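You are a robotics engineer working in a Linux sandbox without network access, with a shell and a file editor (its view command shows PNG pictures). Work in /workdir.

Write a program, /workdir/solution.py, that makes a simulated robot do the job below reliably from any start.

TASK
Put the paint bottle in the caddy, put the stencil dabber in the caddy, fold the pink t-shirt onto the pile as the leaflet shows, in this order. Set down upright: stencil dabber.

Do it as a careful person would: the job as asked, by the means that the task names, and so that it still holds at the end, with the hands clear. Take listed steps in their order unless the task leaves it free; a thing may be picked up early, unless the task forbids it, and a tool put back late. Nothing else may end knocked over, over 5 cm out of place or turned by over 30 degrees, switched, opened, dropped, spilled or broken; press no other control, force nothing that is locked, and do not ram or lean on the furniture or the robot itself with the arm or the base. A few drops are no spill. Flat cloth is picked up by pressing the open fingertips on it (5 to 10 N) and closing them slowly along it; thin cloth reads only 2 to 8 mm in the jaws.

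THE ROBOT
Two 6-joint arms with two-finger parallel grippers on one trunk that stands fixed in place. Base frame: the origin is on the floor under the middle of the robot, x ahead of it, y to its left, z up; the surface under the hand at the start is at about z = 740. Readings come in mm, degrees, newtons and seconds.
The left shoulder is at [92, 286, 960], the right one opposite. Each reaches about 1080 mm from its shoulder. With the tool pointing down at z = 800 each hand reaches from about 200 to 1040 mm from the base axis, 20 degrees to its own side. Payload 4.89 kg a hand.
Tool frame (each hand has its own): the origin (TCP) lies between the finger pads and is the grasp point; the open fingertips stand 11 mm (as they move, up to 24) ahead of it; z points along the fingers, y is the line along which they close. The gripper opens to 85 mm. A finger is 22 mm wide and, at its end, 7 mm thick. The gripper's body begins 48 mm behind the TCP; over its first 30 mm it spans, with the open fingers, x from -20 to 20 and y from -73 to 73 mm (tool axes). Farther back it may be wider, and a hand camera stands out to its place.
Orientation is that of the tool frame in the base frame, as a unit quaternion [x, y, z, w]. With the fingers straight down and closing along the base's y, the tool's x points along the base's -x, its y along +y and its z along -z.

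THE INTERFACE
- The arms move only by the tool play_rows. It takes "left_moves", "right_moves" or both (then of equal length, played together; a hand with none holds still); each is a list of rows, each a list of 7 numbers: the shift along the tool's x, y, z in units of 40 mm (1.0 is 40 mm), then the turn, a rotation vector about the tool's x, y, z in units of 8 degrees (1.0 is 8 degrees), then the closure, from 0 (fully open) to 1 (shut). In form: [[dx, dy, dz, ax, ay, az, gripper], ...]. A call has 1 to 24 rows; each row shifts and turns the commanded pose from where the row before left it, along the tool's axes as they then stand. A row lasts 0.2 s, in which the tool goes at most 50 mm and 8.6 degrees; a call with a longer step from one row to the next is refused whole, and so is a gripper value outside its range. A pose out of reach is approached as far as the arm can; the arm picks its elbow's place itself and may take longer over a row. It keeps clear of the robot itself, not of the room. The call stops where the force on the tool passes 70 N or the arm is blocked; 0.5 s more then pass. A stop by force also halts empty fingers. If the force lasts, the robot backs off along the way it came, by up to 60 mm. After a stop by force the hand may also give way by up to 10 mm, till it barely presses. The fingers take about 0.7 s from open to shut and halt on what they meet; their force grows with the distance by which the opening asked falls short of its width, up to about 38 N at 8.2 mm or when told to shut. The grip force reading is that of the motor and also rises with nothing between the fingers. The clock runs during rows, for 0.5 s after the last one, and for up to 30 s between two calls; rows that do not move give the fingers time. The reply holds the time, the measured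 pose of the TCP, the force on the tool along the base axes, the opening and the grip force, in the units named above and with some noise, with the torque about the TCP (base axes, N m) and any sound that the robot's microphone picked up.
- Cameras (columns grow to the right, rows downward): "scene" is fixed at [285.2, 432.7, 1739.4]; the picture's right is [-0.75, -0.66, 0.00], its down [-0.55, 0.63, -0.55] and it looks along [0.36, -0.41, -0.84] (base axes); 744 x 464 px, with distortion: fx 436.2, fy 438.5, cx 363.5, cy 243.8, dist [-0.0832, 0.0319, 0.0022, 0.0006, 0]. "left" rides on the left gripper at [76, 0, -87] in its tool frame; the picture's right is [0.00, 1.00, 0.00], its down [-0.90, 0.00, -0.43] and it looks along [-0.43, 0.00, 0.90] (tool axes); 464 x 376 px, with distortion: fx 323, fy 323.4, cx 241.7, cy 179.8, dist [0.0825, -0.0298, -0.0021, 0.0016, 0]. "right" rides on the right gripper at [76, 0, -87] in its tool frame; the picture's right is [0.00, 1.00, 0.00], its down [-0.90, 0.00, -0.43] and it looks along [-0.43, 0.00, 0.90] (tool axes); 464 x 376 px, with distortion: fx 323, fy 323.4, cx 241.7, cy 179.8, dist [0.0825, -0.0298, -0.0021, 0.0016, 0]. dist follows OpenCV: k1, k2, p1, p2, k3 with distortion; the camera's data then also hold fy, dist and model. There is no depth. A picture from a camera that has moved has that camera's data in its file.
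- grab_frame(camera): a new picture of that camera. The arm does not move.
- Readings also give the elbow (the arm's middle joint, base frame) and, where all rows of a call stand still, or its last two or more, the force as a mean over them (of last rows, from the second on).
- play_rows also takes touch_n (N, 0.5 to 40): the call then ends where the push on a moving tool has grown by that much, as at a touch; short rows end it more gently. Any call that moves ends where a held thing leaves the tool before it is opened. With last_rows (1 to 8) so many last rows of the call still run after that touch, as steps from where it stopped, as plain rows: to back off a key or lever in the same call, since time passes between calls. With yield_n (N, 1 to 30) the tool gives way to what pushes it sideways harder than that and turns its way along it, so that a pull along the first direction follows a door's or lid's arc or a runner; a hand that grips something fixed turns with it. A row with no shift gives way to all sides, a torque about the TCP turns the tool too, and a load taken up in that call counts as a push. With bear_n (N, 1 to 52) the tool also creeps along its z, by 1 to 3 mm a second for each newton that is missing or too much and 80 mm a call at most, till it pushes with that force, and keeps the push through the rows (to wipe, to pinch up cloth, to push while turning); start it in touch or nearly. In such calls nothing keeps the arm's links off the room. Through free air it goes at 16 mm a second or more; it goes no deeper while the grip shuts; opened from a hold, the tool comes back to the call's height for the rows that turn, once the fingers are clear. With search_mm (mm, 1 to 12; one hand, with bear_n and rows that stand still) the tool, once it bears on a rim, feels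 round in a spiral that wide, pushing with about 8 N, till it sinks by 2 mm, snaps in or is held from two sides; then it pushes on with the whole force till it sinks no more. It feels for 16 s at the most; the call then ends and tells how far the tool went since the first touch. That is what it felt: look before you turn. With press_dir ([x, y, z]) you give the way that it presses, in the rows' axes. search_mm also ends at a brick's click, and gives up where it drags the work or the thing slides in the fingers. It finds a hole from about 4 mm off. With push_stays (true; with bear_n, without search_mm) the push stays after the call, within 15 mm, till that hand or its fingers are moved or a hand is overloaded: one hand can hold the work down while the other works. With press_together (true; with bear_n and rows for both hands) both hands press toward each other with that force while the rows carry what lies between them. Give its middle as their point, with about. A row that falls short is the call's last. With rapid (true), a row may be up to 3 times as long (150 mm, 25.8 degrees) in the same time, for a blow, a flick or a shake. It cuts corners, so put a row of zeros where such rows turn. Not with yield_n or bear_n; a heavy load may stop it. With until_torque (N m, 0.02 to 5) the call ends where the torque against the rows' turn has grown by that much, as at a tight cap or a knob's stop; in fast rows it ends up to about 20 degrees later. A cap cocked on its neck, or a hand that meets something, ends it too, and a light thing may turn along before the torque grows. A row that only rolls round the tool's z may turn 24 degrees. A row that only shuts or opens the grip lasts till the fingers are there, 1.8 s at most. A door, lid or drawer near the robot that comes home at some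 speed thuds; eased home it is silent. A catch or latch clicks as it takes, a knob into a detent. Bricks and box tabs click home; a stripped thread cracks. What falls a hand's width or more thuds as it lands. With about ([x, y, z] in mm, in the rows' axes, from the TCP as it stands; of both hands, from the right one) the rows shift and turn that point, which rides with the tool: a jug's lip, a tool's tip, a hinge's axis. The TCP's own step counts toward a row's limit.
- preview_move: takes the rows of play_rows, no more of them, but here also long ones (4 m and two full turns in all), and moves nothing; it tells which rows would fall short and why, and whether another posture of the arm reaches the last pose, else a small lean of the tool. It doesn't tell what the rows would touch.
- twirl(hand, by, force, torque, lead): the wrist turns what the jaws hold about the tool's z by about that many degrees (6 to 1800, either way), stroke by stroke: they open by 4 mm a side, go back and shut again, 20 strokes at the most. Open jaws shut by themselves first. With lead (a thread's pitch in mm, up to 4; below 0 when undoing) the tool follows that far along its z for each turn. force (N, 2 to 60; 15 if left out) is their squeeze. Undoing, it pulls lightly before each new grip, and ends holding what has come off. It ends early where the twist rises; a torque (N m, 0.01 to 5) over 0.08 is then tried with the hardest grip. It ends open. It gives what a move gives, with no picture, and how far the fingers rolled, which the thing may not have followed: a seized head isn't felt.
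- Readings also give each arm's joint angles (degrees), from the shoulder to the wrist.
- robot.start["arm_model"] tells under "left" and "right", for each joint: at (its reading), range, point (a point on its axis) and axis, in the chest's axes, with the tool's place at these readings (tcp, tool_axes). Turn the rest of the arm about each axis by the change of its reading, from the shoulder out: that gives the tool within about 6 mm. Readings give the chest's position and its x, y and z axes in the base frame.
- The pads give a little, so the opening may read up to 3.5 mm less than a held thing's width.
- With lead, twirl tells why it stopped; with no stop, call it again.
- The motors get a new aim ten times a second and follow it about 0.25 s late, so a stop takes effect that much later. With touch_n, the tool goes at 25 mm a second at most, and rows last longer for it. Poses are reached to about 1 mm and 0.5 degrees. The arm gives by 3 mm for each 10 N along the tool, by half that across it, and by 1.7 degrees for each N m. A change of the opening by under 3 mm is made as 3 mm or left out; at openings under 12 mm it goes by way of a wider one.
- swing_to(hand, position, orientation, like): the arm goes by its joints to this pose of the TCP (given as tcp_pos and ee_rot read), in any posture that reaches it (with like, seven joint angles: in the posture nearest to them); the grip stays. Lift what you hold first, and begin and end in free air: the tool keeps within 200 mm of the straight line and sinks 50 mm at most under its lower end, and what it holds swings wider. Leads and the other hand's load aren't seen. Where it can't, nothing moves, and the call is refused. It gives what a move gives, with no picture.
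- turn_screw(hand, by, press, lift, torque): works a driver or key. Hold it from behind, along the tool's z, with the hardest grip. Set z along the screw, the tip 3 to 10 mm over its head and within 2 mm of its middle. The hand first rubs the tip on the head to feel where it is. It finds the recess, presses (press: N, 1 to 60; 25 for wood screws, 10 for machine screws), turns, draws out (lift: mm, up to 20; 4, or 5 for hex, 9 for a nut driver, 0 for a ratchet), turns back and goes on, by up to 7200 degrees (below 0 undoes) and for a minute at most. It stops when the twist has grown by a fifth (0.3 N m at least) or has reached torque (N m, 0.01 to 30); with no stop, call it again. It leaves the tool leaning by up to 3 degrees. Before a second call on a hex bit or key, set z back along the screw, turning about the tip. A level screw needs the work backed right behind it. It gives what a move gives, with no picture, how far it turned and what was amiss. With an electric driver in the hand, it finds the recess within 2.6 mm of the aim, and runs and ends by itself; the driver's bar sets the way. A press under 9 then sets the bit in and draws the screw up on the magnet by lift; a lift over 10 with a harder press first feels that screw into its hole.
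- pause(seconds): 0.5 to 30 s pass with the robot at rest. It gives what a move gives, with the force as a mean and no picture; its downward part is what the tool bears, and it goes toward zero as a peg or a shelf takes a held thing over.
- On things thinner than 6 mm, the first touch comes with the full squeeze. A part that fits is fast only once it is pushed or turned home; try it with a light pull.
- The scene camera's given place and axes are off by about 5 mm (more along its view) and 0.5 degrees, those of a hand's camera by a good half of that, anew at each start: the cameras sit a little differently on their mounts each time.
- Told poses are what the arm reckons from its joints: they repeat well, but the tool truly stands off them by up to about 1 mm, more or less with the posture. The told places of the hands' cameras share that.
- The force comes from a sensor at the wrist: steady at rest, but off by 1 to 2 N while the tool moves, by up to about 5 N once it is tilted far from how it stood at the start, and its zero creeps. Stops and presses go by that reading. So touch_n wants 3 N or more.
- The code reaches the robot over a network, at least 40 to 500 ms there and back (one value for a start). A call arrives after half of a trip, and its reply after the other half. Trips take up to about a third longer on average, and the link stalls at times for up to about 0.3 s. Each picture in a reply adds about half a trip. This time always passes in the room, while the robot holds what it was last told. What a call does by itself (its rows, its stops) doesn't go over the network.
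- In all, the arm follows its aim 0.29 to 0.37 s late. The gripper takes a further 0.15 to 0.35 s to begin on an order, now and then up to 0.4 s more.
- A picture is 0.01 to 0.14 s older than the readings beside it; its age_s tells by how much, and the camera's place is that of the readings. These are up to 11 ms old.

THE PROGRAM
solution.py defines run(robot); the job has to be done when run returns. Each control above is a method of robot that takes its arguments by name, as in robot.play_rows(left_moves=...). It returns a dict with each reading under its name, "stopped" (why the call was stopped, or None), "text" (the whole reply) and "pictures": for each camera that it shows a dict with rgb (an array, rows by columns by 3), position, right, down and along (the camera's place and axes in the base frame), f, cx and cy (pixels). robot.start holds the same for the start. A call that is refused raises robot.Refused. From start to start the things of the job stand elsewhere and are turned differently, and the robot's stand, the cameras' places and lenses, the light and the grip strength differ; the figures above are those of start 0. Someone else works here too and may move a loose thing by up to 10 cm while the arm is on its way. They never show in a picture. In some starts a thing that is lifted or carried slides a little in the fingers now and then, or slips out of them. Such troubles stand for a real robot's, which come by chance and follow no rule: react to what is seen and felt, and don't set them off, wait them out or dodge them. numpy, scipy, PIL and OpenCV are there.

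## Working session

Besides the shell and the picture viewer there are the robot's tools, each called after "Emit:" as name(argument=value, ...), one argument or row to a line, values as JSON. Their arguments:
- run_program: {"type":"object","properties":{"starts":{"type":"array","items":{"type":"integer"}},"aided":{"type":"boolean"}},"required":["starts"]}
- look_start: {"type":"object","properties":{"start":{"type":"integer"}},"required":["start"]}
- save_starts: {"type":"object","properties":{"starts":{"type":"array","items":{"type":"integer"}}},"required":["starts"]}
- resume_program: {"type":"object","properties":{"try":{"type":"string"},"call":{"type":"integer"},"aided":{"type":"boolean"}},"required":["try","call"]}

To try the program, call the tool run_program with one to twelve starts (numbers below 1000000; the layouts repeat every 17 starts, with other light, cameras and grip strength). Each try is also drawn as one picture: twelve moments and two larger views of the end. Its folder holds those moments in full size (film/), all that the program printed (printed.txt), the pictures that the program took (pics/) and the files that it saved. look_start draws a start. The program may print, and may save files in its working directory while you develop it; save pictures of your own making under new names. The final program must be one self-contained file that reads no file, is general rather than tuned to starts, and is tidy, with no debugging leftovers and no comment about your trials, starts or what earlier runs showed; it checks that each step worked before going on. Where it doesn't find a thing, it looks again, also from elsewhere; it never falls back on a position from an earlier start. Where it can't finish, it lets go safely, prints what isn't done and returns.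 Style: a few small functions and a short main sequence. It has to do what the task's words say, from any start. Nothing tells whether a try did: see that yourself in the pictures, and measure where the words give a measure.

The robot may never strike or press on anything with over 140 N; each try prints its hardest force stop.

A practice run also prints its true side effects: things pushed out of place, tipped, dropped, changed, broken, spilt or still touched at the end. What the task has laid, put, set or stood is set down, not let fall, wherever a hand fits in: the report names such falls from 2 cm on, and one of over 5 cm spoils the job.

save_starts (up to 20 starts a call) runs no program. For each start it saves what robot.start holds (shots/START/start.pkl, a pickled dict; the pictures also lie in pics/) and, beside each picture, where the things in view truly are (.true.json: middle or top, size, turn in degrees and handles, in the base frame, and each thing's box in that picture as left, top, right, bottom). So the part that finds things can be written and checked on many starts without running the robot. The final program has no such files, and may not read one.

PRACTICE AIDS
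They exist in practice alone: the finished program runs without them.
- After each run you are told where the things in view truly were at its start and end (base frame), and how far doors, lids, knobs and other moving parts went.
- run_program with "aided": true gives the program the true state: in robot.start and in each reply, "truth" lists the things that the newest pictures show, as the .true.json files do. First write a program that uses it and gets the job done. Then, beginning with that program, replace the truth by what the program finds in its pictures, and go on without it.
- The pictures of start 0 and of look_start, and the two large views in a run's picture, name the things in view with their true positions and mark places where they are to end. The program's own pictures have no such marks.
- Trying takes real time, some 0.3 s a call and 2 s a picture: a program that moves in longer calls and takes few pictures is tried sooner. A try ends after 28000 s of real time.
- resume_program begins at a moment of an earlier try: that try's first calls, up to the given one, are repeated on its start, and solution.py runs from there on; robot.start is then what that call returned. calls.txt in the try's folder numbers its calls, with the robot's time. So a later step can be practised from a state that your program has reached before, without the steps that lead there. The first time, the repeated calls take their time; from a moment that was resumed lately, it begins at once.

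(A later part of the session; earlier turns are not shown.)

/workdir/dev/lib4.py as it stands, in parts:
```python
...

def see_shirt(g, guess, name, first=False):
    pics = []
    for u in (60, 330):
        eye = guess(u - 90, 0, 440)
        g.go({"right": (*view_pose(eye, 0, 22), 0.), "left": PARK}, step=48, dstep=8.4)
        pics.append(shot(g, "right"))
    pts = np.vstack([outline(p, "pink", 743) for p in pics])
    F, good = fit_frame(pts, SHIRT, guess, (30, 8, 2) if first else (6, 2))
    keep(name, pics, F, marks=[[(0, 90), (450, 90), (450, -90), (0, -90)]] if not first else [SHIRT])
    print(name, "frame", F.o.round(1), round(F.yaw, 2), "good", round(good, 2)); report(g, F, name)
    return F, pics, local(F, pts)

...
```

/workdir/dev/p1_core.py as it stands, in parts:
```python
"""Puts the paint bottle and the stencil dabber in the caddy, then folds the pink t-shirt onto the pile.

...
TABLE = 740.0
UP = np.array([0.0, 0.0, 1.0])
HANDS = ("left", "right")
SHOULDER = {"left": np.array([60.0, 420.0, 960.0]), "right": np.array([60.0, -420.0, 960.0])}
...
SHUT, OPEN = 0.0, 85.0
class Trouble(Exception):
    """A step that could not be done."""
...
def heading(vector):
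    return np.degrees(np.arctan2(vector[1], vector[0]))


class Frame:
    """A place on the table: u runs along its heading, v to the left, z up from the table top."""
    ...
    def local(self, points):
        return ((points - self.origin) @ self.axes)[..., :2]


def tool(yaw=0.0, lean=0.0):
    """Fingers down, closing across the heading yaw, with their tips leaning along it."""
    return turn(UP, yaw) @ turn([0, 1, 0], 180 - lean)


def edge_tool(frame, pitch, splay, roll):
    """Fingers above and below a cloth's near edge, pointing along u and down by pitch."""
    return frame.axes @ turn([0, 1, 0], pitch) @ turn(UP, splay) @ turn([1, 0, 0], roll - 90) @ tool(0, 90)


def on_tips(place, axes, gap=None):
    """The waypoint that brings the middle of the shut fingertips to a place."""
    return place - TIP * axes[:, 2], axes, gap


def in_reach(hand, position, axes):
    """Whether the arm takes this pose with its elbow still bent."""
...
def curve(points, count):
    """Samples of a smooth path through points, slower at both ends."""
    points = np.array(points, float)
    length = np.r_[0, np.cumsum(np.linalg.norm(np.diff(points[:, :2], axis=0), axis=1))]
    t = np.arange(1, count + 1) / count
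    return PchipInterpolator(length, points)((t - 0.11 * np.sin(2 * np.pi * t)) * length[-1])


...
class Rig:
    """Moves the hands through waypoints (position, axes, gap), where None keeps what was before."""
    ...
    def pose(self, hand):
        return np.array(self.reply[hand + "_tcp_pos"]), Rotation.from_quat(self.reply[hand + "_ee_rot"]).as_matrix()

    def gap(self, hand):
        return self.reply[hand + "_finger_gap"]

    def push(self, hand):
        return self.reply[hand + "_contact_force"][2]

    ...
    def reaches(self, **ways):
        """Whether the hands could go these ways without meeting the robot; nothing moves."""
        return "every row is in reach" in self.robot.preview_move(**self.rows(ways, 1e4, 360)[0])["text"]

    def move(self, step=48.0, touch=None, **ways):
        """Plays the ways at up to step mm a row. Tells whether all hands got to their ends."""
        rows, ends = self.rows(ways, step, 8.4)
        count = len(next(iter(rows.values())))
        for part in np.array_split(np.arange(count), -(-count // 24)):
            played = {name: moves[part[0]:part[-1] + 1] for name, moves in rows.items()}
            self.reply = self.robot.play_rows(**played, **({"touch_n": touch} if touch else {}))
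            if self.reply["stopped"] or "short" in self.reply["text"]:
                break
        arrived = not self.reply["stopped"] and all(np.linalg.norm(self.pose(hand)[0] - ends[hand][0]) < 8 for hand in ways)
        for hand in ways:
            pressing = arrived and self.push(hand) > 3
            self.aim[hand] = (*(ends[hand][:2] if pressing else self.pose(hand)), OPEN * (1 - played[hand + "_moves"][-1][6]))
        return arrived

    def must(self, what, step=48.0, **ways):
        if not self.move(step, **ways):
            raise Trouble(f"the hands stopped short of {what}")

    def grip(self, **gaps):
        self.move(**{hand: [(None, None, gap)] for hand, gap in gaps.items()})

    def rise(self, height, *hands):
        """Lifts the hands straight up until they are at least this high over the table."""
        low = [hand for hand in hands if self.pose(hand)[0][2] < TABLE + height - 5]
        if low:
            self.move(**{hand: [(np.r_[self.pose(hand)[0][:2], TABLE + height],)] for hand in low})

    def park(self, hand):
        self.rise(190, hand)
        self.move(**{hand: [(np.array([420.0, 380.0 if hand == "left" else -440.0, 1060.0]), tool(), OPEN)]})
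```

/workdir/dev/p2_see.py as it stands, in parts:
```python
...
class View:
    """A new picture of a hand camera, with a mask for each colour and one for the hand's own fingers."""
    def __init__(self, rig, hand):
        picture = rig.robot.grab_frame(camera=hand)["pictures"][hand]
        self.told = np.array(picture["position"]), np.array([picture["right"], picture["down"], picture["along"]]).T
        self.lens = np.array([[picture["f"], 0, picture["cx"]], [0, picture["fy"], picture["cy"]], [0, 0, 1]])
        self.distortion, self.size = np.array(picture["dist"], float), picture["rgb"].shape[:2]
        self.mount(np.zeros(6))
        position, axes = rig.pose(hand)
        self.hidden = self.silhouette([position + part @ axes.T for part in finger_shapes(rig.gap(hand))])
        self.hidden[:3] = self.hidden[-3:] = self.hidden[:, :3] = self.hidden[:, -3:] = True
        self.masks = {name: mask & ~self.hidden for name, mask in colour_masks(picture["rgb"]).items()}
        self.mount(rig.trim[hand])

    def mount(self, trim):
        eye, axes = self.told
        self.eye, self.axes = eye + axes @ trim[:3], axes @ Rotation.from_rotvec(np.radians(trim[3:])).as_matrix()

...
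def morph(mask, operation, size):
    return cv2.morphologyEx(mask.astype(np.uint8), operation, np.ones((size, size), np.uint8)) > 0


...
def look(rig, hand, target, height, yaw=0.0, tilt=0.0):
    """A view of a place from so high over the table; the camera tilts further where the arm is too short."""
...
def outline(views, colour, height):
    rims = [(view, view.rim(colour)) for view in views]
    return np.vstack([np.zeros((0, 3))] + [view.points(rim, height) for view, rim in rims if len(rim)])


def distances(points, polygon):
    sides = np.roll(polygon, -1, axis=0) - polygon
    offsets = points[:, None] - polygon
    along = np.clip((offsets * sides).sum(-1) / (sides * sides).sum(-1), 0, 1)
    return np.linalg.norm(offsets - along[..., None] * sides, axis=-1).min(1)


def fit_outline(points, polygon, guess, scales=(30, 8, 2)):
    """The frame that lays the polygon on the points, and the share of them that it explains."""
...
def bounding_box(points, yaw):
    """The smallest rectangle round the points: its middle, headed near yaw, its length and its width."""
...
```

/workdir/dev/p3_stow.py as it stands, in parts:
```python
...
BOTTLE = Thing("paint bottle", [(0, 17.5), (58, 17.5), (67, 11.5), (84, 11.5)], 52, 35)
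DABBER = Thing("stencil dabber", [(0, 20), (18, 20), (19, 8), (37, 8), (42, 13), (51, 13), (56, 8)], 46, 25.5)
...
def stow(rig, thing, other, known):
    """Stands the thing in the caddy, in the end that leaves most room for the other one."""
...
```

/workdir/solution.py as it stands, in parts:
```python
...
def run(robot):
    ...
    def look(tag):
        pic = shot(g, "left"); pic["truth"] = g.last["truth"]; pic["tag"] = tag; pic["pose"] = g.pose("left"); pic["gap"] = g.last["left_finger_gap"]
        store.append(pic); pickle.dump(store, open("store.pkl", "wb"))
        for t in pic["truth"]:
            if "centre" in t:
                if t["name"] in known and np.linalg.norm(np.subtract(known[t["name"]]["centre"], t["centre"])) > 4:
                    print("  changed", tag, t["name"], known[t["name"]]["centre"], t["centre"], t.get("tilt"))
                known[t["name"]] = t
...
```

```bash
cd /workdir/dev; cat > p4_fold.py <<'EOF'

# ---------------------------------------------------------------- the shirt

def mirrored(half):
    half = np.array(half, float)
    return np.vstack([half, half[-2::-1] * [1, -1]])


# Outlines as (u, v): the spread shirt from the middle of its hem, a folded one from its middle.
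SHIRT = mirrored([(0, 167), (263, 167), (249, 206), (338, 261), (409, 140), (440, 66), (451, 54), (438, 28), (435, 0)])
FOLDED = mirrored([(-107, 70), (-99, 82), (-56, 86), (82, 90), (89, 88), (98, 59), (109, 48), (100, 25), (98, 0)])
PINCHES = {"left": (34, 155), "right": (337, 248)}  # the hem's corner and the sleeve's tip
PINCH_GAP = 30.0
CREASES = {"left": 86.0, "right": 91.0}  # half the folded width at each pinch
FOLD_LOSS = 9.0  # how much nearer the middle a crease falls than half way between pinch and release
RELEASE_HEIGHT = {"left": 12.0, "right": 18.0}
HEM_OVERHANG, FOLD_OVERHANG = 26.0, 36.0
HEM_SHORT = 53.0  # how far before the collar's points the fingers let the hem go
PILE_TOP = 42.0


def shirt_views(rig, shirt):
    rig.park("left")
    return [look(rig, "right", shirt(u), 440, shirt.yaw, tilt) for u, tilt in ((100, 10), (420, 22))]


def calibrate(rig, views, shirt):
    """Finds how the right camera sits on its mount from views of the spread shirt. Returns the shirt's frame."""
    rims = [view.rim("pink")[::4] for view in views]
    spread = np.array([3, 3, 3, 0.3, 0.3, 0.3])

    def misfit(x):
        for view in views:
            view.mount(x[3:])
        points = np.vstack([view.points(rim, 3) for view, rim in zip(views, rims) if len(rim)])
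        return np.r_[np.sqrt(np.log1p((distances(Frame(x, x[2]).local(points), SHIRT) / 3) ** 2)), 1.5 * x[3:] / spread]

    best = least_squares(misfit, np.r_[shirt.origin[:2], shirt.yaw, np.zeros(6)], x_scale=np.r_[3, 3, 0.3, spread], max_nfev=25).x
    rig.trim["right"] = best[3:]
    for view in views:
        view.mount(best[3:])
    return Frame(best, best[2])


def find_shirt(rig):
    """The frame of the spread shirt."""
    rig.park("left")
    for place in ((760, -180), (700, -420), (700, 40), (950, -180)):
        points = outline([look(rig, "right", place, 480, tilt=14)], "pink", 3)
        if len(points) < 200:
            continue
        shirt, _ = fit_outline(points, SHIRT, Frame(points.mean(0) - [200, 0, 0]), (80, 30, 8))
        views = shirt_views(rig, shirt) + [look(rig, "right", shirt(190, -side * 60), 400, side * 90, 4) for side in (1, -1)]
        shirt, share = fit_outline(outline(views, "pink", 3), SHIRT, shirt)
        if share > 0.5:
            return calibrate(rig, views, shirt)
    raise Trouble("the spread shirt was not found")


def find_edge(rig, shirt):
    """A frame on the table's near edge before the shirt, headed across the table."""
    for before in (20, 130):
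        view = look(rig, "right", shirt(-before), 400, shirt.yaw, 4)
        wood, floor = morph(view.masks["wood"], cv2.MORPH_OPEN, 3), morph(view.masks["floor"], cv2.MORPH_OPEN, 9)
        rim = np.argwhere(wood & ~morph(wood, cv2.MORPH_ERODE, 3) & morph(floor, cv2.MORPH_DILATE, 7))[:, ::-1]
        if len(rim) < 60:
            continue
        u, v = shirt.local(view.points(rim, 0)).T
        lines = [(slope, at) for slope in np.arange(-0.2, 0.2, 0.005) for at in np.arange(-200, 40, 2)]
        slope, at = max(lines, key=lambda line: np.count_nonzero(np.abs(u - line[0] * v - line[1]) < 2))
        near = np.abs(u - slope * v - at) < 4
        if near.sum() > 60 and np.ptp(v[near]) > 150:
            slope, at = np.polyfit(v[near], u[near], 1)
            return Frame(shirt(at), shirt.yaw - np.degrees(np.arctan(slope)))
    raise Trouble("the table's edge was not found")


def overhang(hem, edge):
    return -edge.local(hem)[0]


def fingertips(place, axes, gap=None):
    """The waypoint that brings the lowest corner of the fingertips to a place."""
    return on_tips(place + 11 * np.clip(axes[2, 0] * 10, -1, 1) * axes[:, 0], axes, gap)


def press(rig, spots, gap, depth):
    """Sets the fingertips on the cloth with about 7 N. Each hand's spot is a place on the table and the tool's axes."""
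    rig.rise(150, *spots)
    rig.must("the shirt", **{hand: [fingertips(place + z * UP, axes, gap) for z in (130, 16)] for hand, (place, axes) in spots.items()})
    idle = {hand: rig.push(hand) for hand in spots}
    rig.must("the shirt", 7, **{hand: [fingertips(place - depth * UP, axes)] for hand, (place, axes) in spots.items()})
    deeper = {hand: np.clip(0.3 * (7 - rig.push(hand) + idle[hand]), -2, 2) for hand in spots}
    if max(np.abs(list(deeper.values()))) > 0.6:
        rig.move(**{hand: [(rig.aim[hand][0] - deeper[hand] * UP,)] for hand in spots})


def slide(rig, cloth, edge, wanted, half_width, depth):
    """Presses on both sides of the cloth and slides it till its near end hangs so far over the edge."""
    now = overhang(cloth(), edge)
    goal = Frame(cloth() - (wanted - now) * edge.axes[:, 0], edge.yaw + np.clip(cloth.yaw - edge.yaw, -1, 1))
    spots = {"left": (max(now, wanted) + 24, half_width), "right": (max(now, wanted) + 24, -half_width)}
    press(rig, {hand: (cloth(*spot), tool(cloth.yaw)) for hand, spot in spots.items()}, SHUT, depth)
    ends = {hand: rig.aim[hand][0] + goal(*spot) - cloth(*spot) for hand, spot in spots.items()}
    rig.move(12, **{hand: [(end,), (), (end + 22 * UP,)] for hand, end in ends.items()})
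    rig.rise(190, *HANDS)
    return goal


def pinch_tool(hand, shirt, side):
    """The turn and lean with which a hand reaches its pinch at this side of the shirt."""
    place = shirt(PINCHES[hand][0], side * PINCHES[hand][1])
    for lean in range(0, 45, 3):
        swivel = 0.8 * np.clip(heading(place - SHOULDER[hand]) - shirt.yaw, -lean, lean)
        if in_reach(hand, *fingertips(place, tool(shirt.yaw + swivel, lean))[:2]):
            break
    return swivel, lean


def fold_arc(hand, shirt, side, crease):
    """The way of one hand from its pinch over the crease to the middle of the shirt."""
    (u, start), (swivel, lean) = PINCHES[hand], pinch_tool(hand, shirt, side)
    end, way = 2 * (crease + FOLD_LOSS) - start, []
    for k in (1 - np.cos(np.linspace(0, np.pi, 15))) / 2:
        height = 2 + 0.72 * (start - crease) * max(np.sin(np.pi * k), 0) ** 0.9 + k * (RELEASE_HEIGHT[hand] - 2)
        way.append(fingertips(shirt(u, side * (start + k * (end - start)), height), tool(shirt.yaw + swivel * (1 - 2 * k), lean)))
    return way


def pinching(rig):
    return all(rig.gap(hand) > 0.8 for hand in HANDS)


def try_side(rig, shirt, side, widen):
    """Pinches the hem's corner and the sleeve's tip and lays them in. If one is lost, the other is laid back."""
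    arcs = {hand: fold_arc(hand, shirt, side, CREASES[hand] + widen) for hand in HANDS}
    press(rig, {hand: (shirt(u, side * v), arcs[hand][0][1]) for hand, (u, v) in PINCHES.items()}, PINCH_GAP, 1.5)
    rig.grip(left=SHUT, right=SHUT)
    laid = pinching(rig) and rig.move(**{hand: arc[1:] for hand, arc in arcs.items()}) and pinching(rig)
    if not laid:
        reached = np.argmin([np.linalg.norm(point[0] - rig.pose("right")[0]) for point in arcs["right"]])
        rig.move(**{hand: [(point[0] + 5 * UP, point[1]) for point in arc[reached::-1]] for hand, arc in arcs.items()})
    onward = shirt.axes[:, 1] * side * (-1 if laid else 1)
    rig.move(6, **{hand: [(rig.aim[hand][0] + 10 * onward + 2 * UP, None, 26), (), ()] for hand in HANDS})
    rig.move(20, **{hand: [(rig.aim[hand][0] + 8 * onward + 30 * UP,)] for hand in HANDS})
    rig.rise(190, *HANDS)
    return laid


def see_shirt(rig, guess, folded=()):
    """The shirt's frame, fitted to what is not folded yet, and its whole outline in that frame."""
    points = outline(shirt_views(rig, guess), "pink", 5 if folded else 3)
    spread = np.all([side * guess.local(points)[:, 1] < 65 for side in (0, *folded)], axis=0)
    if spread.sum() < 150:
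        raise Trouble("the shirt is no longer in sight")
    shirt, _ = fit_outline(points[spread], SHIRT, guess, (12, 3))
    return shirt, shirt.local(points)


def extents(points, side):
    """How far the outline stands out to one side at the hem, the waist and the sleeves."""
    return np.array([np.percentile(np.r_[0, side * points[np.abs(points[:, 0] - u) < 40, 1]], 80) for u in (60, 200, 340)])


def fold_side(rig, shirt, side, widen, folded):
    """Folds one side and its sleeve in. Returns the shirt's frame and the mean place of the crease."""
    for _ in range(4):
        try_side(rig, shirt, side, widen)
        shirt, points = see_shirt(rig, shirt, (*folded, side))
        if extents(points, side).max() < 125:
            return shirt, extents(points, side).mean()
        shirt, points = see_shirt(rig, shirt, folded)
    raise Trouble("a side of the shirt would not fold in")


def see_cloth(rig, guess, length, height):
    """The frame at the middle of the near end of the folded cloth, its length and its width."""
    rig.park("left")
    views = shirt_views(rig, guess) if length > 300 else [look(rig, "right", guess(length / 2 + 30), 400, guess.yaw, 8)]
    points = outline(views, "pink", height)
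    if len(points) < 150:
        raise Trouble("the shirt is no longer in sight")
    box, length, width = bounding_box(points, guess.yaw)
    return Frame(box(-length / 2), box.yaw), length, width


def bring_to_edge(rig, cloth, edge, wanted, length, thickness):
    """Slides the folded cloth till its near end can be taken by its faces."""
    for _ in range(4):
        cloth, length, width = see_cloth(rig, cloth, length, thickness)
        if -6 < overhang(cloth(), edge) - wanted < 14:
            return cloth, length, width
        cloth = slide(rig, cloth, edge, wanted, width / 2 - 14, 2 - thickness / 3)
    raise Trouble("the shirt would not slide to the table's edge")


def scoop(place, axes, gap):
    """The waypoint that brings the tip of the lower finger to a place."""
    upward = axes[:, 1] * np.sign(axes[2, 1])
    return on_tips(place + gap / 2 * upward + 13 * (gap / OPEN) ** 2.5 * axes[:, 2], axes, gap)


def edge_tools(brink, spots, pitch, splay):
    turns = {"right": (splay, 0), "left": (np.clip(splay - 20, -25, -10), 180)}
    return {hand: edge_tool(brink, pitch, *turns[hand]) for hand in spots}


def take_end(rig, brink, spots, hang):
    """Takes the overhanging end of the cloth by its faces, at each hand's v. Returns the pitch and splay used."""
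    rig.rise(190, *spots)
    rig.must("the table's edge", **{hand: [on_tips(brink(30, spots[hand] * 1.5, 170), axes, 64)]
                                    for hand, axes in edge_tools(brink, spots, 75, 0).items()})
    for pitch, splay in [(pitch, splay) for pitch in range(42, 75, 4) for splay in (10, 3, -4, -11)]:
        tools = edge_tools(brink, spots, pitch, splay)

        def ways(*steps):
            return {hand: [scoop(brink(u, spots[hand], z), tools[hand], gap) for u, z, gap in steps] for hand in spots}

        down = (-hang - 14, 70, 64), (-hang - 14, -18, 64)
        if rig.reaches(**ways(*down, (-hang - 24, -18, 64), (-9, 6, SHUT))):
            rig.must("the table's edge", **ways(*down))
            rig.must("the shirt's end", 12, **ways((-11, -18, 64)))
            rig.move(4, **ways((-10, 3, 40), (-9, 6, 12)))
            rig.grip(**dict.fromkeys(spots, SHUT))
            return pitch, splay
    raise Trouble("the shirt's end is out of reach")


def back_off(rig, frame, gap, *hands):
    """Opens the upper finger and draws the lower one out from under the cloth."""
    ways = {}
    for hand in hands:
        position, axes, _ = rig.aim[hand]
        opened = position + axes[:, 1] * np.sign(axes[:, 1] @ (frame.axes[:, 0] + UP)) * (gap - rig.gap(hand)) / 2
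        ways[hand] = [(opened, None, gap), (), (), (opened - 36 * frame.axes[:, 0],)]
    rig.move(8, **ways)
    rig.rise(190, *hands)


def fold_hem(rig, strip, edge):
    """Takes the hem at the table's edge, draws the shirt near and lays the hem just short of the collar."""
    for _ in range(3):
        strip, _, width = bring_to_edge(rig, strip, edge, HEM_OVERHANG, 450, 6)
        brink, spots = Frame(strip(overhang(strip(), edge)), strip.yaw), {"left": width / 2 - 28, "right": 28 - width / 2}
        pitch, splay = take_end(rig, brink, spots, overhang(strip(), edge))
        if pinching(rig):
            break
        back_off(rig, brink, 40, *HANDS)
    else:
        raise Trouble("the hem could not be taken")

    def swing(count, *points):
        rig.must("the collar", **{hand: [on_tips(brink(u, v, z), edge_tools(brink, spots, tilt, splay)[hand])
                                         for u, z, tilt in curve(points, count)] + [()] for hand, v in spots.items()})

    swing(12, (-9, 6, pitch), (-60, 90, max(pitch, 62)), (-90, 245, 75))
    swing(9, (-90, 245, 75), (0, 205, 85), (70, 140, 90))
    u, v = brink.local(outline([View(rig, "right")], "pink", 4)).T
    end = np.percentile(np.r_[0, u[(np.abs(v) < 80) & (u > 125)]], 98) - HEM_SHORT
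    if end < 80 or not pinching(rig):
        raise Trouble("the hem could not be laid on the collar")
    swing(9, (70, 140, 90), (end - 12, 65, 92), (end, 19, 95))
    rig.move(**{hand: [(None, None, 40), (), (), (rig.aim[hand][0] + brink.axes @ [8, 0, 25],)] for hand in HANDS})
    rig.rise(190, *HANDS)
    return Frame(brink(-FOLD_OVERHANG), brink.yaw)


def find_pile(rig, last=None):
    """The frame of the pile's top shirt, headed toward its collar."""
    for place in ([last.origin] if last else []) + [(720, -560), (720, -780), (560, -520), (900, -560), (720, -340)]:
        points = outline([look(rig, "right", place, 450, tilt=6)], "green", PILE_TOP - 8)
        if len(points) > 100:
            pile = bounding_box(points, 0)[0]
            points = outline([look(rig, "right", pile(20), 360, pile.yaw, 4)], "green", PILE_TOP - 8)
        if len(points) > 300:
            pile, share = fit_outline(points, FOLDED, bounding_box(points, 0)[0], (8, 3))
            if share > 0.6:
                return pile
    raise Trouble("the pile was not found")


def turn_over(rig, packet, edge):
    """Takes the folded shirt by its fold, lets it hang, turns it round and draws it over the pile."""
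    pile = None
    for _ in range(3):
        packet, length, _ = bring_to_edge(rig, packet, edge, FOLD_OVERHANG, 220, 16)
        pile, hang = find_pile(rig, pile), overhang(packet(), edge)
        brink = Frame(packet(hang), packet.yaw)
        pitch, splay = take_end(rig, brink, {"right": 0}, hang)
        if rig.gap("right") > 4:
            break
        back_off(rig, brink, 50, "right")
    else:
        raise Trouble("the folded shirt could not be taken")

    def way(frame, count, roll, *points):
        return [on_tips(frame(u, 0, z), edge_tool(frame, tilt, -splay if roll else splay, roll)) for u, z, tilt in curve(points, count)]

    rig.must("the lift", right=way(brink, 12, 0, (-9, 6, pitch), (25, 110, max(pitch, 65)), (90, 215, 85), (120, 290, 90)))
    top = next((tilt for tilt in range(80, 40, -5) if in_reach("right", *way(pile, 1, 180, (0, 0, 0), (140, 290, tilt))[0][:2])), 40)
    behind = way(pile, 1, 180, (0, 0, 0), (140, 290, top))[0]
    rig.must("the pile", 30, right=[((rig.aim["right"][0] + behind[0]) / 2 + 12 * UP, tool()), behind])
    end = hang - length / 2
    for last in range(40, 80, 5):
        laying = way(pile, 22, 180, (140, 290, top), (135, 217, top), (70, 207, max(last, min(top, 75))), (0, 167, max(last, 62)),
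                     (-45, 107, max(last, 50)), (end + 18, 72, last + 4), (end, 56, last))
        if rig.reaches(right=laying + [(laying[-1][0] - 36 * pile.axes[:, 0],)]):
            break
    rig.must("the pile", right=laying)
    back_off(rig, pile, 36, "right")
    return pile


def pat(rig, pile):
    """Presses the corners of the last fold flat."""
    for v in (-66, 66):
        rig.move(right=[on_tips(pile(-96, v, z), tool(pile.yaw), SHUT) for z in (130, PILE_TOP + 50)])
        rig.move(12, right=[on_tips(pile(-96, v, z), tool(pile.yaw)) for z in (PILE_TOP + 7, PILE_TOP + 7, PILE_TOP + 55)])
    rig.rise(190, "right")
    rig.grip(right=OPEN)


def check_on_pile(rig, pile):
    points = outline([look(rig, "right", pile(20), 380, pile.yaw, 4)], "pink", PILE_TOP + 16)
    if len(points) < 200:
        raise Trouble("the shirt is not on the pile")
    off = np.abs(np.r_[np.percentile(pile.local(points), [1, 99], axis=0)] - [[-110, -90], [110, 90]]).max()
    if off > 20:
        raise Trouble(f"the shirt lies {off:.0f} mm off the pile's edges")


def fold_shirt(rig):
    shirt = find_shirt(rig)
    edge = find_edge(rig, shirt)
    if pinch_tool("right", shirt, 1)[1] > 15 and overhang(shirt(), edge) < 0:
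        shirt, _ = see_shirt(rig, slide(rig, shirt, edge, 8, 159, 1.5))
    shirt, crease = fold_side(rig, shirt, -1, 0, ())
    shirt, _ = fold_side(rig, shirt, 1, np.clip(0.6 * (np.mean(list(CREASES.values())) - crease), -8, 8), (-1,))
    pile = turn_over(rig, fold_hem(rig, shirt, edge), edge)
    pat(rig, pile)
    check_on_pile(rig, pile)

EOF
cat > p5_main.py <<'EOF'

# ---------------------------------------------------------------- the job

def let_go(rig):
    """Lowers whatever is still held till it touches, opens the hands and lifts them clear."""
    holding = [hand for hand in HANDS if rig.aim[hand][2] < 1 and rig.gap(hand) > 0.8]
    if holding:
        rig.move(10, touch=5, **{hand: [(np.r_[rig.pose(hand)[0][:2], TABLE + 28],)] for hand in holding})
        rig.grip(**{hand: rig.gap(hand) + 25 for hand in holding})
    rig.rise(190, *HANDS)


def run(robot):
    rig, known = Rig(robot), {}
    steps = [("put the paint bottle in the caddy", lambda: stow(rig, BOTTLE, DABBER, known)),
             ("put the stencil dabber in the caddy", lambda: stow(rig, DABBER, BOTTLE, known)),
             ("fold the pink t-shirt onto the pile", lambda: fold_shirt(rig))]
    for number, (_, step) in enumerate(steps):
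        try:
            step()
        except (Trouble, robot.Refused) as trouble:
            let_go(rig)
            print(f"Not done: {'; '.join(name for name, _ in steps[number:])} ({trouble}).")
            return
    print("Done.")
EOF
cat > dbg.py <<'EOF'

# ======== dev wrapper
import time, pickle, builtins
_t0 = time.time(); _truth = {}; _views = []; _n = [0]
def log(*a):
    open("log.txt", "a").write(" ".join(str(np.round(x, 1).tolist()) if isinstance(x, (np.ndarray, float, np.floating)) else str(x) for x in a) + "\n")
def _wrap(name, after=None, before=None):
    f = globals()[name]
    def g(*a, **k):
        if before: before(*a, **k)
        r = f(*a, **k)
        if after: after(r, *a, **k)
        return r
    globals()[name] = g
class _Robot:
    def __init__(s, r): s.r = r; s.start = r.start; s.Refused = r.Refused; s.n = 0
    def __getattr__(s, name):
        def call(**k):
            r = getattr(s.r, name)(**k)
            if name != "preview_move" or 1: s.n += 1
            for t in r.get("truth", []):
                if "centre" in t and (t["name"] not in _truth or "green" not in t["name"] or t["centre"][2] > 765): _truth[t["name"]] = t
            if name == "grab_frame": s.pic = r["pictures"][k["camera"]]
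            if name == "play_rows" and (r["stopped"] or "short" in r["text"]) and "as much as was asked" not in r["text"]:
                log("  !! call", s.n, r["stopped"] or r["text"][:200].replace("\n", " | "))
            return r
        return call
_vi = View.__init__
def _init(s, rig, hand):
    _vi(s, rig, hand); s.rgb = rig.robot.pic["rgb"]; _views.append(s)
    if SAVE: _store.append(dict(rig.robot.pic, pose=rig.pose(hand), gap=rig.gap(hand), truth=list(_truth.values()), trim=rig.trim[hand], hand=hand, tag=_tag[0])); pickle.dump(_store, open("store.pkl", "wb"))
View.__init__ = _init
_store = []; _tag = [""]; SAVE = True
def state(rig, tag):
    r = rig.reply; _tag[0] = tag
    log(f"[{tag}] c{rig.robot.n} t={r['clock']:.0f} real={time.time()-_t0:.0f}", *[f"| {h[0]} {np.round(r[h+'_tcp_pos']).astype(int).tolist()} F={r[h+'_contact_force'][2]} gap={r[h+'_finger_gap']}" for h in HANDS])
def own(F):
    t = _truth.get("pink t-shirt")
    return "" if not t else f"own {[[int(round(x)) for x in (np.array(c) - F.origin) @ F.axes] for c in t['own_corners'] + [t['neck']]]} top {t['top_z'] - TABLE:.0f}"
def keep(name, views, F, z, box, marks=()):
    U, V = np.meshgrid(np.arange(box[1], box[0], -1.), np.arange(box[3], box[2], -1.), indexing="ij")
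    P = F.origin + np.dstack([U, V, np.full_like(U, z)]) @ F.axes.T
    out = np.zeros(U.shape + (3,), np.uint8); best = np.full(U.shape, 1e9)
    for v in views:
        q = (P - v.eye) @ v.axes; x, y = q[..., 0] / q[..., 2], q[..., 1] / q[..., 2]; r2 = x * x + y * y; k = v.distortion
        gg = 1 + k[0] * r2 + k[1] * r2 * r2
        px = (v.lens[0, 0] * (x * gg + 2 * k[2] * x * y + k[3] * (r2 + 2 * x * x)) + v.lens[0, 2]).astype(np.float32)
        py = (v.lens[1, 1] * (y * gg + k[2] * (r2 + 2 * y * y) + 2 * k[3] * x * y) + v.lens[1, 2]).astype(np.float32)
        d = np.where(cv2.remap((~v.hidden).astype(np.uint8), px, py, 0) > 0, np.linalg.norm(q, axis=-1), 1e9)
        im = cv2.remap(v.rgb, px, py, cv2.INTER_CUBIC); out[d < best] = im[d < best]; best = np.minimum(best, d)
    for poly in marks:
        cv2.polylines(out, [np.array([(box[3] - b, box[1] - a) for a, b in poly]).round().astype(np.int32)], True, (0, 255, 255), 1)
    _n[0] += 1; cv2.imwrite(f"{name}{_n[0]:02d}.png", out[..., ::-1])
def _box(a, b, w): return [(a, w), (b, w), (b, -w), (a, -w)]
def _err(n, F): return np.round(F.origin[:2] - _truth[n]["centre"][:2], 1) if n in _truth else ""
_wrap("find", lambda r, rig, th, *a: log("  find", th.name, r.frame.origin[:2], r.upright, round(r.score, 2), "err", _err(th.name, r.frame)))
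_wrap("pick", lambda r, rig, th, place, lean: state(rig, f"pick {th.name} {r} lean {lean}"))
_wrap("stow", lambda r, rig, th, *a: state(rig, "stowed"))
_wrap("find_shirt", lambda r, rig: (state(rig, "find_shirt"), log("  frame", r.origin[:2], r.yaw, "trim", np.round(rig.trim["right"], 2).tolist(), own(r))))
_wrap("find_edge", lambda r, rig, s: log("  edge", r.origin[:2], r.yaw))
_wrap("press", lambda r, rig, *a: state(rig, "press"))
_wrap("slide", lambda r, rig, c, e, w, *a: log("  slide from", overhang(c(), e), "to", w))
_wrap("try_side", lambda r, rig, s, side, w: state(rig, f"side {side} widen {w:.1f} {r}"))
def _shirt(r, rig, guess, folded=()):
    log("  shirt", r[0].origin[:2], r[0].yaw, "ext", extents(r[1], 1), extents(r[1], -1), own(r[0]))
    keep("s", _views[-2:], r[0], 5, (-40, 470, -150, 280), [_box(0, 451, 90)])
_wrap("see_shirt", _shirt)
def _cloth(r, rig, guess, length, h):
    log("  cloth", r[0].origin[:2], r[0].yaw, "size", r[1], r[2], own(r[0]))
    if length > 300: keep("t", _views[-2:], r[0], h, (-40, 470, -120, 120), [_box(0, 451, 90)])
    else: keep("p", _views[-1:], r[0], h, (-40, 260, -130, 130), [_box(0, 220, 90)])
_wrap("see_cloth", _cloth)
_pinching = pinching
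def pinching(rig):
    log("  gaps", rig.gap("left"), rig.gap("right"), "F", rig.push("left"), rig.push("right")); return _pinching(rig)
_wrap("take_end", lambda r, rig, b, s, hang: state(rig, f"take_end {r} hang {hang:.0f}"))
_wrap("fold_hem", lambda r, rig, *a: state(rig, "hem"))
_wrap("find_pile", lambda r, rig, *a: log("  pile", r.origin[:2], r.yaw, "err", _err("folded green t-shirt", r), _truth.get("folded green t-shirt", {}).get("yaw")))
def _end(rig, pile):
    v = look(rig, "right", pile(20), 380, pile.yaw, 4); p = outline([v], "pink", PILE_TOP + 16); b, l, w = bounding_box(p, pile.yaw)
    state(rig, "end"); log("  RESULT centre", pile.local(b.origin), "yaw", b.yaw - pile.yaw, "size", l, w, "range", np.percentile(pile.local(p), [1, 99], axis=0).T, own(pile))
    keep("e", [v], pile, PILE_TOP + 16, (-150, 150, -130, 130), [_box(-110, 110, 90)])
_wrap("turn_over", lambda r, rig, *a: (state(rig, "turned"), _end(rig, r)))
_wrap("check_on_pile", before=_end)
_run = run
def run(robot):
    global print
    def print(*a): log("PRINT", *a); builtins.print(*a)
    r = _Robot(robot)
    if "variant" in globals(): return variant(r)
    _run(r)
EOF
cat > build.py <<'EOF'
import sys
s="".join(open('/workdir/dev/'+n).read() for n in ('p1_core.py','p2_see.py','p3_stow.py','p4_fold.py','p5_main.py'))
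for n in sys.argv[1:]: s+="\n"+open('/workdir/dev/'+n).read()
compile(s,'solution.py','exec'); open('/workdir/solution.py','w').write(s); print(len(s.splitlines()),'lines')
EOF
python3 build.py dbg.py; python3 -m pyflakes ../solution.py 2>&1 | head
```

```text
891 lines
python3.13: No module named pyflakes
```

Emit:
run_program(
  starts=[4,6,2,9,13,11],
  aided=true,
)

```text
start 4: the program crashed; ended at 0 s after 0 calls; force stops 0; side effects: none; picture: runs/012_start4/film.png
truly, at the start (base frame, mm): paint bottle middle [767.0, 329.0, 782.0], turned -85.0 degrees; caddy top [941.0, 263.0, 744.0], turned -100.0 degrees; stencil dabber middle [645.0, 145.0, 768.0], turned 91.0 degrees; pink t-shirt middle [810.0, -83.0, 742.0], its own corners (two of the hem, then the upper outer ends) [[573.0, -242.0, 742.0], [585.0, 91.0, 742.0], [934.0, 165.0, 743.0], [916.0, -340.0, 743.0]], the middle of its top edge [1013.0, -90.0, 742.0], 100% lying open; caddy middle [941.0, 263.0, 757.0], turned -100.0 degrees
truly, at the end (base frame, mm): paint bottle middle [767.0, 329.0, 782.0], turned -85.0 degrees; caddy top [941.0, 263.0, 744.0], turned -100.0 degrees; stencil dabber middle [645.0, 145.0, 768.0], turned 91.0 degrees; pink t-shirt middle [810.0, -83.0, 742.0], its own corners (two of the hem, then the upper outer ends) [[573.0, -242.0, 742.0], [585.0, 91.0, 742.0], [934.0, 165.0, 743.0], [916.0, -340.0, 743.0]], the middle of its top edge [1013.0, -90.0, 742.0], 100% lying open; caddy middle [941.0, 263.0, 757.0], turned -100.0 degrees
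Traceback (most recent call last):
  File "solution.py", line 891, in run
    _run(r)
    ~~~~^^^
  File "solution.py", line 794, in run
    step()
    ~~~~^^
  File "solution.py", line 789, in <lambda>
    steps = [("put the paint bottle in the caddy", lambda: stow(rig, BOTTLE, DABBER, known)),
                                                           ~~~~^^^^^^^^^^^^^^^^^^^^^^^^^^^^
  File "solution.py", line 811, in g
    r = f(*a, **k)
  File "solution.py", line 411, in stow
    seen = find(rig, each, known.get(each.name))
  File "solution.py", line 811, in g
    r = f(*a, **k)
  File "solution.py", line 339, in find
    seen = sight(look(rig, "left", place, 400, tilt=6), thing)
                 ~~~~^^^^^^^^^^^^^^^^^^^^^^^^^^^^^^^^^
  File "solution.py", line 244, in look
    rig.move(**{hand: [(position, axes), (), ()]})
    ~~~~~~~~^^^^^^^^^^^^^^^^^^^^^^^^^^^^^^^^^^^^^^
  File "solution.py", line 125, in move
    rows, ends = self.rows(ways, step, 8.4)
                 ~~~~~~~~~^^^^^^^^^^^^^^^^^
  File "solution.py", line 111, in rows
    (start, axes, gap), (end, _, last_gap) = at[hand], goals[hand]
                        ^^^^^^^^^^^^^^^^^^
ValueError: not enough values to unpack (expected 3, got 2)

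start 6: the program crashed; ended at 0 s after 0 calls; force stops 0; side effects: none; picture: runs/012_start6/film.png
truly, at the start (base frame, mm): paint bottle middle [443.0, 307.0, 782.0], turned 64.0 degrees; caddy top [613.0, 185.0, 744.0], turned -20.0 degrees; stencil dabber middle [474.0, 200.0, 768.0], turned 9.0 degrees; pink t-shirt middle [704.0, -145.0, 742.0], its own corners (two of the hem, then the upper outer ends) [[475.0, -314.0, 742.0], [471.0, 19.0, 742.0], [816.0, 109.0, 743.0], [822.0, -396.0, 743.0]], the middle of its top edge [907.0, -143.0, 742.0], 100% lying open; caddy middle [613.0, 185.0, 757.0], turned -20.0 degrees
truly, at the end (base frame, mm): paint bottle middle [443.0, 307.0, 782.0], turned 64.0 degrees; caddy top [613.0, 185.0, 744.0], turned -20.0 degrees; stencil dabber middle [474.0, 200.0, 768.0], turned 9.0 degrees; pink t-shirt middle [704.0, -145.0, 742.0], its own corners (two of the hem, then the upper outer ends) [[475.0, -314.0, 742.0], [471.0, 19.0, 742.0], [816.0, 109.0, 743.0], [822.0, -396.0, 743.0]], the middle of its top edge [907.0, -143.0, 742.0], 100% lying open; caddy middle [613.0, 185.0, 757.0], turned -20.0 degrees
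Traceback (most recent call last):
  File "solution.py", line 891, in run
    _run(r)
    ~~~~^^^
  File "solution.py", line 794, in run
    step()
    ~~~~^^
  File "solution.py", line 789, in <lambda>
    steps = [("put the paint bottle in the caddy", lambda: stow(rig, BOTTLE, DABBER, known)),
                                                           ~~~~^^^^^^^^^^^^^^^^^^^^^^^^^^^^
  File "solution.py", line 811, in g
    r = f(*a, **k)
  File "solution.py", line 411, in stow
    seen = find(rig, each, known.get(each.name))
  File "solution.py", line 811, in g
    r = f(*a, **k)
  File "solution.py", line 339, in find
    seen = sight(look(rig, "left", place, 400, tilt=6), thing)
                 ~~~~^^^^^^^^^^^^^^^^^^^^^^^^^^^^^^^^^
  File "solution.py", line 244, in look
    rig.move(**{hand: [(position, axes), (), ()]})
    ~~~~~~~~^^^^^^^^^^^^^^^^^^^^^^^^^^^^^^^^^^^^^^
  File "solution.py", line 125, in move
    rows, ends = self.rows(ways, step, 8.4)
                 ~~~~~~~~~^^^^^^^^^^^^^^^^^
  File "solution.py", line 111, in rows
    (start, axes, gap), (end, _, last_gap) = at[hand], goals[hand]
                        ^^^^^^^^^^^^^^^^^^
ValueError: not enough values to unpack (expected 3, got 2)

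start 2: the program crashed; ended at 0 s after 0 calls; force stops 0; side effects: none; picture: runs/012_start2/film.png
truly, at the start (base frame, mm): paint bottle middle [561.0, 17.0, 782.0], turned -84.0 degrees; caddy top [627.0, 177.0, 744.0], turned 94.0 degrees; stencil dabber middle [796.0, 16.0, 768.0], turned -172.0 degrees; pink t-shirt middle [775.0, -293.0, 742.0], its own corners (two of the hem, then the upper outer ends) [[551.0, -469.0, 742.0], [537.0, -137.0, 742.0], [879.0, -36.0, 743.0], [901.0, -540.0, 743.0]], the middle of its top edge [978.0, -284.0, 742.0], 100% lying open; caddy middle [627.0, 177.0, 757.0], turned 94.0 degrees
truly, at the end (base frame, mm): paint bottle middle [561.0, 17.0, 782.0], turned -84.0 degrees; caddy top [627.0, 177.0, 744.0], turned 94.0 degrees; stencil dabber middle [796.0, 16.0, 768.0], turned -172.0 degrees; pink t-shirt middle [775.0, -293.0, 742.0], its own corners (two of the hem, then the upper outer ends) [[551.0, -469.0, 742.0], [537.0, -137.0, 742.0], [879.0, -36.0, 743.0], [901.0, -540.0, 743.0]], the middle of its top edge [978.0, -284.0, 742.0], 100% lying open; caddy middle [627.0, 177.0, 757.0], turned 94.0 degrees
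Traceback (most recent call last):
  File "solution.py", line 891, in run
    _run(r)
    ~~~~^^^
  File "solution.py", line 794, in run
    step()
    ~~~~^^
  File "solution.py", line 789, in <lambda>
    steps = [("put the paint bottle in the caddy", lambda: stow(rig, BOTTLE, DABBER, known)),
                                                           ~~~~^^^^^^^^^^^^^^^^^^^^^^^^^^^^
  File "solution.py", line 811, in g
    r = f(*a, **k)
  File "solution.py", line 411, in stow
    seen = find(rig, each, known.get(each.name))
  File "solution.py", line 811, in g
    r = f(*a, **k)
  File "solution.py", line 339, in find
    seen = sight(look(rig, "left", place, 400, tilt=6), thing)
                 ~~~~^^^^^^^^^^^^^^^^^^^^^^^^^^^^^^^^^
  File "solution.py", line 244, in look
    rig.move(**{hand: [(position, axes), (), ()]})
    ~~~~~~~~^^^^^^^^^^^^^^^^^^^^^^^^^^^^^^^^^^^^^^
  File "solution.py", line 125, in move
    rows, ends = self.rows(ways, step, 8.4)
                 ~~~~~~~~~^^^^^^^^^^^^^^^^^
  File "solution.py", line 111, in rows
    (start, axes, gap), (end, _, last_gap) = at[hand], goals[hand]
                        ^^^^^^^^^^^^^^^^^^
ValueError: not enough values to unpack (expected 3, got 2)

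start 9: the program crashed; ended at 0 s after 0 calls; force stops 0; side effects: none; picture: runs/012_start9/film.png
truly, at the start (base frame, mm): paint bottle middle [610.0, 96.0, 782.0], turned -133.0 degrees; caddy top [734.0, 216.0, 744.0], turned -60.0 degrees; stencil dabber middle [546.0, 195.0, 768.0], turned -60.0 degrees; pink t-shirt middle [637.0, -120.0, 742.0], its own corners (two of the hem, then the upper outer ends) [[408.0, -290.0, 742.0], [403.0, 43.0, 742.0], [748.0, 134.0, 742.0], [755.0, -371.0, 743.0]], the middle of its top edge [840.0, -117.0, 742.0], 100% lying open; caddy middle [734.0, 216.0, 757.0], turned -60.0 degrees
truly, at the end (base frame, mm): paint bottle middle [610.0, 96.0, 782.0], turned -133.0 degrees; caddy top [734.0, 216.0, 744.0], turned -60.0 degrees; stencil dabber middle [546.0, 195.0, 768.0], turned -60.0 degrees; pink t-shirt middle [637.0, -120.0, 742.0], its own corners (two of the hem, then the upper outer ends) [[408.0, -290.0, 742.0], [403.0, 43.0, 742.0], [748.0, 134.0, 742.0], [755.0, -371.0, 743.0]], the middle of its top edge [840.0, -117.0, 742.0], 100% lying open; caddy middle [734.0, 216.0, 757.0], turned -60.0 degrees
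Traceback (most recent call last):
  File "solution.py", line 891, in run
    _run(r)
    ~~~~^^^
  File "solution.py", line 794, in run
    step()
    ~~~~^^
  File "solution.py", line 789, in <lambda>
    steps = [("put the paint bottle in the caddy", lambda: stow(rig, BOTTLE, DABBER, known)),
                                                           ~~~~^^^^^^^^^^^^^^^^^^^^^^^^^^^^
  File "solution.py", line 811, in g
    r = f(*a, **k)
  File "solution.py", line 411, in stow
    seen = find(rig, each, known.get(each.name))
  File "solution.py", line 811, in g
    r = f(*a, **k)
  File "solution.py", line 339, in find
    seen = sight(look(rig, "left", place, 400, tilt=6), thing)
                 ~~~~^^^^^^^^^^^^^^^^^^^^^^^^^^^^^^^^^
  File "solution.py", line 244, in look
    rig.move(**{hand: [(position, axes), (), ()]})
    ~~~~~~~~^^^^^^^^^^^^^^^^^^^^^^^^^^^^^^^^^^^^^^
  File "solution.py", line 125, in move
    rows, ends = self.rows(ways, step, 8.4)
                 ~~~~~~~~~^^^^^^^^^^^^^^^^^
  File "solution.py", line 111, in rows
    (start, axes, gap), (end, _, last_gap) = at[hand], goals[hand]
                        ^^^^^^^^^^^^^^^^^^
ValueError: not enough values to unpack (expected 3, got 2)

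start 13: the program crashed; ended at 0 s after 0 calls; force stops 0; side effects: none; picture: runs/012_start13/film.png
truly, at the start (base frame, mm): paint bottle middle [736.0, 265.0, 782.0], turned 92.0 degrees; caddy top [638.0, 82.0, 744.0], turned -101.0 degrees; stencil dabber middle [507.0, 74.0, 768.0], turned 70.0 degrees; pink t-shirt middle [740.0, -184.0, 742.0], its own corners (two of the hem, then the upper outer ends) [[501.0, -339.0, 742.0], [517.0, -7.0, 742.0], [867.0, 62.0, 743.0], [842.0, -442.0, 743.0]], the middle of its top edge [943.0, -194.0, 742.0], 100% lying open; caddy middle [638.0, 82.0, 757.0], turned -101.0 degrees
truly, at the end (base frame, mm): paint bottle middle [736.0, 265.0, 782.0], turned 92.0 degrees; caddy top [638.0, 82.0, 744.0], turned -101.0 degrees; stencil dabber middle [507.0, 74.0, 768.0], turned 70.0 degrees; pink t-shirt middle [740.0, -184.0, 742.0], its own corners (two of the hem, then the upper outer ends) [[501.0, -339.0, 742.0], [517.0, -7.0, 742.0], [867.0, 62.0, 743.0], [842.0, -442.0, 743.0]], the middle of its top edge [943.0, -194.0, 742.0], 100% lying open; caddy middle [638.0, 82.0, 757.0], turned -101.0 degrees
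Traceback (most recent call last):
  File "solution.py", line 891, in run
    _run(r)
    ~~~~^^^
  File "solution.py", line 794, in run
    step()
    ~~~~^^
  File "solution.py", line 789, in <lambda>
    steps = [("put the paint bottle in the caddy", lambda: stow(rig, BOTTLE, DABBER, known)),
                                                           ~~~~^^^^^^^^^^^^^^^^^^^^^^^^^^^^
  File "solution.py", line 811, in g
    r = f(*a, **k)
  File "solution.py", line 411, in stow
    seen = find(rig, each, known.get(each.name))
  File "solution.py", line 811, in g
    r = f(*a, **k)
  File "solution.py", line 339, in find
    seen = sight(look(rig, "left", place, 400, tilt=6), thing)
                 ~~~~^^^^^^^^^^^^^^^^^^^^^^^^^^^^^^^^^
  File "solution.py", line 244, in look
    rig.move(**{hand: [(position, axes), (), ()]})
    ~~~~~~~~^^^^^^^^^^^^^^^^^^^^^^^^^^^^^^^^^^^^^^
  File "solution.py", line 125, in move
    rows, ends = self.rows(ways, step, 8.4)
                 ~~~~~~~~~^^^^^^^^^^^^^^^^^
  File "solution.py", line 111, in rows
    (start, axes, gap), (end, _, last_gap) = at[hand], goals[hand]
                        ^^^^^^^^^^^^^^^^^^
ValueError: not enough values to unpack (expected 3, got 2)

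start 11: the program crashed; ended at 0 s after 0 calls; force stops 0; side effects: none; picture: runs/012_start11/film.png
truly, at the start (base frame, mm): paint bottle middle [556.0, 208.0, 782.0], turned -26.0 degrees; caddy top [812.0, 269.0, 744.0], turned 0.0 degrees; stencil dabber middle [709.0, 233.0, 768.0], turned 176.0 degrees; pink t-shirt middle [798.0, -126.0, 742.0], its own corners (two of the hem, then the upper outer ends) [[565.0, -291.0, 742.0], [568.0, 42.0, 742.0], [915.0, 125.0, 743.0], [911.0, -380.0, 743.0]], the middle of its top edge [1001.0, -128.0, 742.0], 100% lying open; caddy middle [812.0, 269.0, 757.0], turned 0.0 degrees
truly, at the end (base frame, mm): paint bottle middle [556.0, 208.0, 782.0], turned -26.0 degrees; caddy top [812.0, 269.0, 744.0], turned 0.0 degrees; stencil dabber middle [709.0, 233.0, 768.0], turned 176.0 degrees; pink t-shirt middle [798.0, -126.0, 742.0], its own corners (two of the hem, then the upper outer ends) [[565.0, -291.0, 742.0], [568.0, 42.0, 742.0], [915.0, 125.0, 743.0], [911.0, -380.0, 743.0]], the middle of its top edge [1001.0, -128.0, 742.0], 100% lying open; caddy middle [812.0, 269.0, 757.0], turned 0.0 degrees
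Traceback (most recent call last):
  File "solution.py", line 891, in run
    _run(r)
    ~~~~^^^
  File "solution.py", line 794, in run
    step()
    ~~~~^^
  File "solution.py", line 789, in <lambda>
    steps = [("put the paint bottle in the caddy", lambda: stow(rig, BOTTLE, DABBER, known)),
                                                           ~~~~^^^^^^^^^^^^^^^^^^^^^^^^^^^^
  File "solution.py", line 811, in g
    r = f(*a, **k)
  File "solution.py", line 411, in stow
    seen = find(rig, each, known.get(each.name))
  File "solution.py", line 811, in g
    r = f(*a, **k)
  File "solution.py", line 339, in find
    seen = sight(look(rig, "left", place, 400, tilt=6), thing)
                 ~~~~^^^^^^^^^^^^^^^^^^^^^^^^^^^^^^^^^
  File "solution.py", line 244, in look
    rig.move(**{hand: [(position, axes), (), ()]})
    ~~~~~~~~^^^^^^^^^^^^^^^^^^^^^^^^^^^^^^^^^^^^^^
  File "solution.py", line 125, in move
    rows, ends = self.rows(ways, step, 8.4)
                 ~~~~~~~~~^^^^^^^^^^^^^^^^^
  File "solution.py", line 111, in rows
    (start, axes, gap), (end, _, last_gap) = at[hand], goals[hand]
                        ^^^^^^^^^^^^^^^^^^
ValueError: not enough values to unpack (expected 3, got 2)
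```

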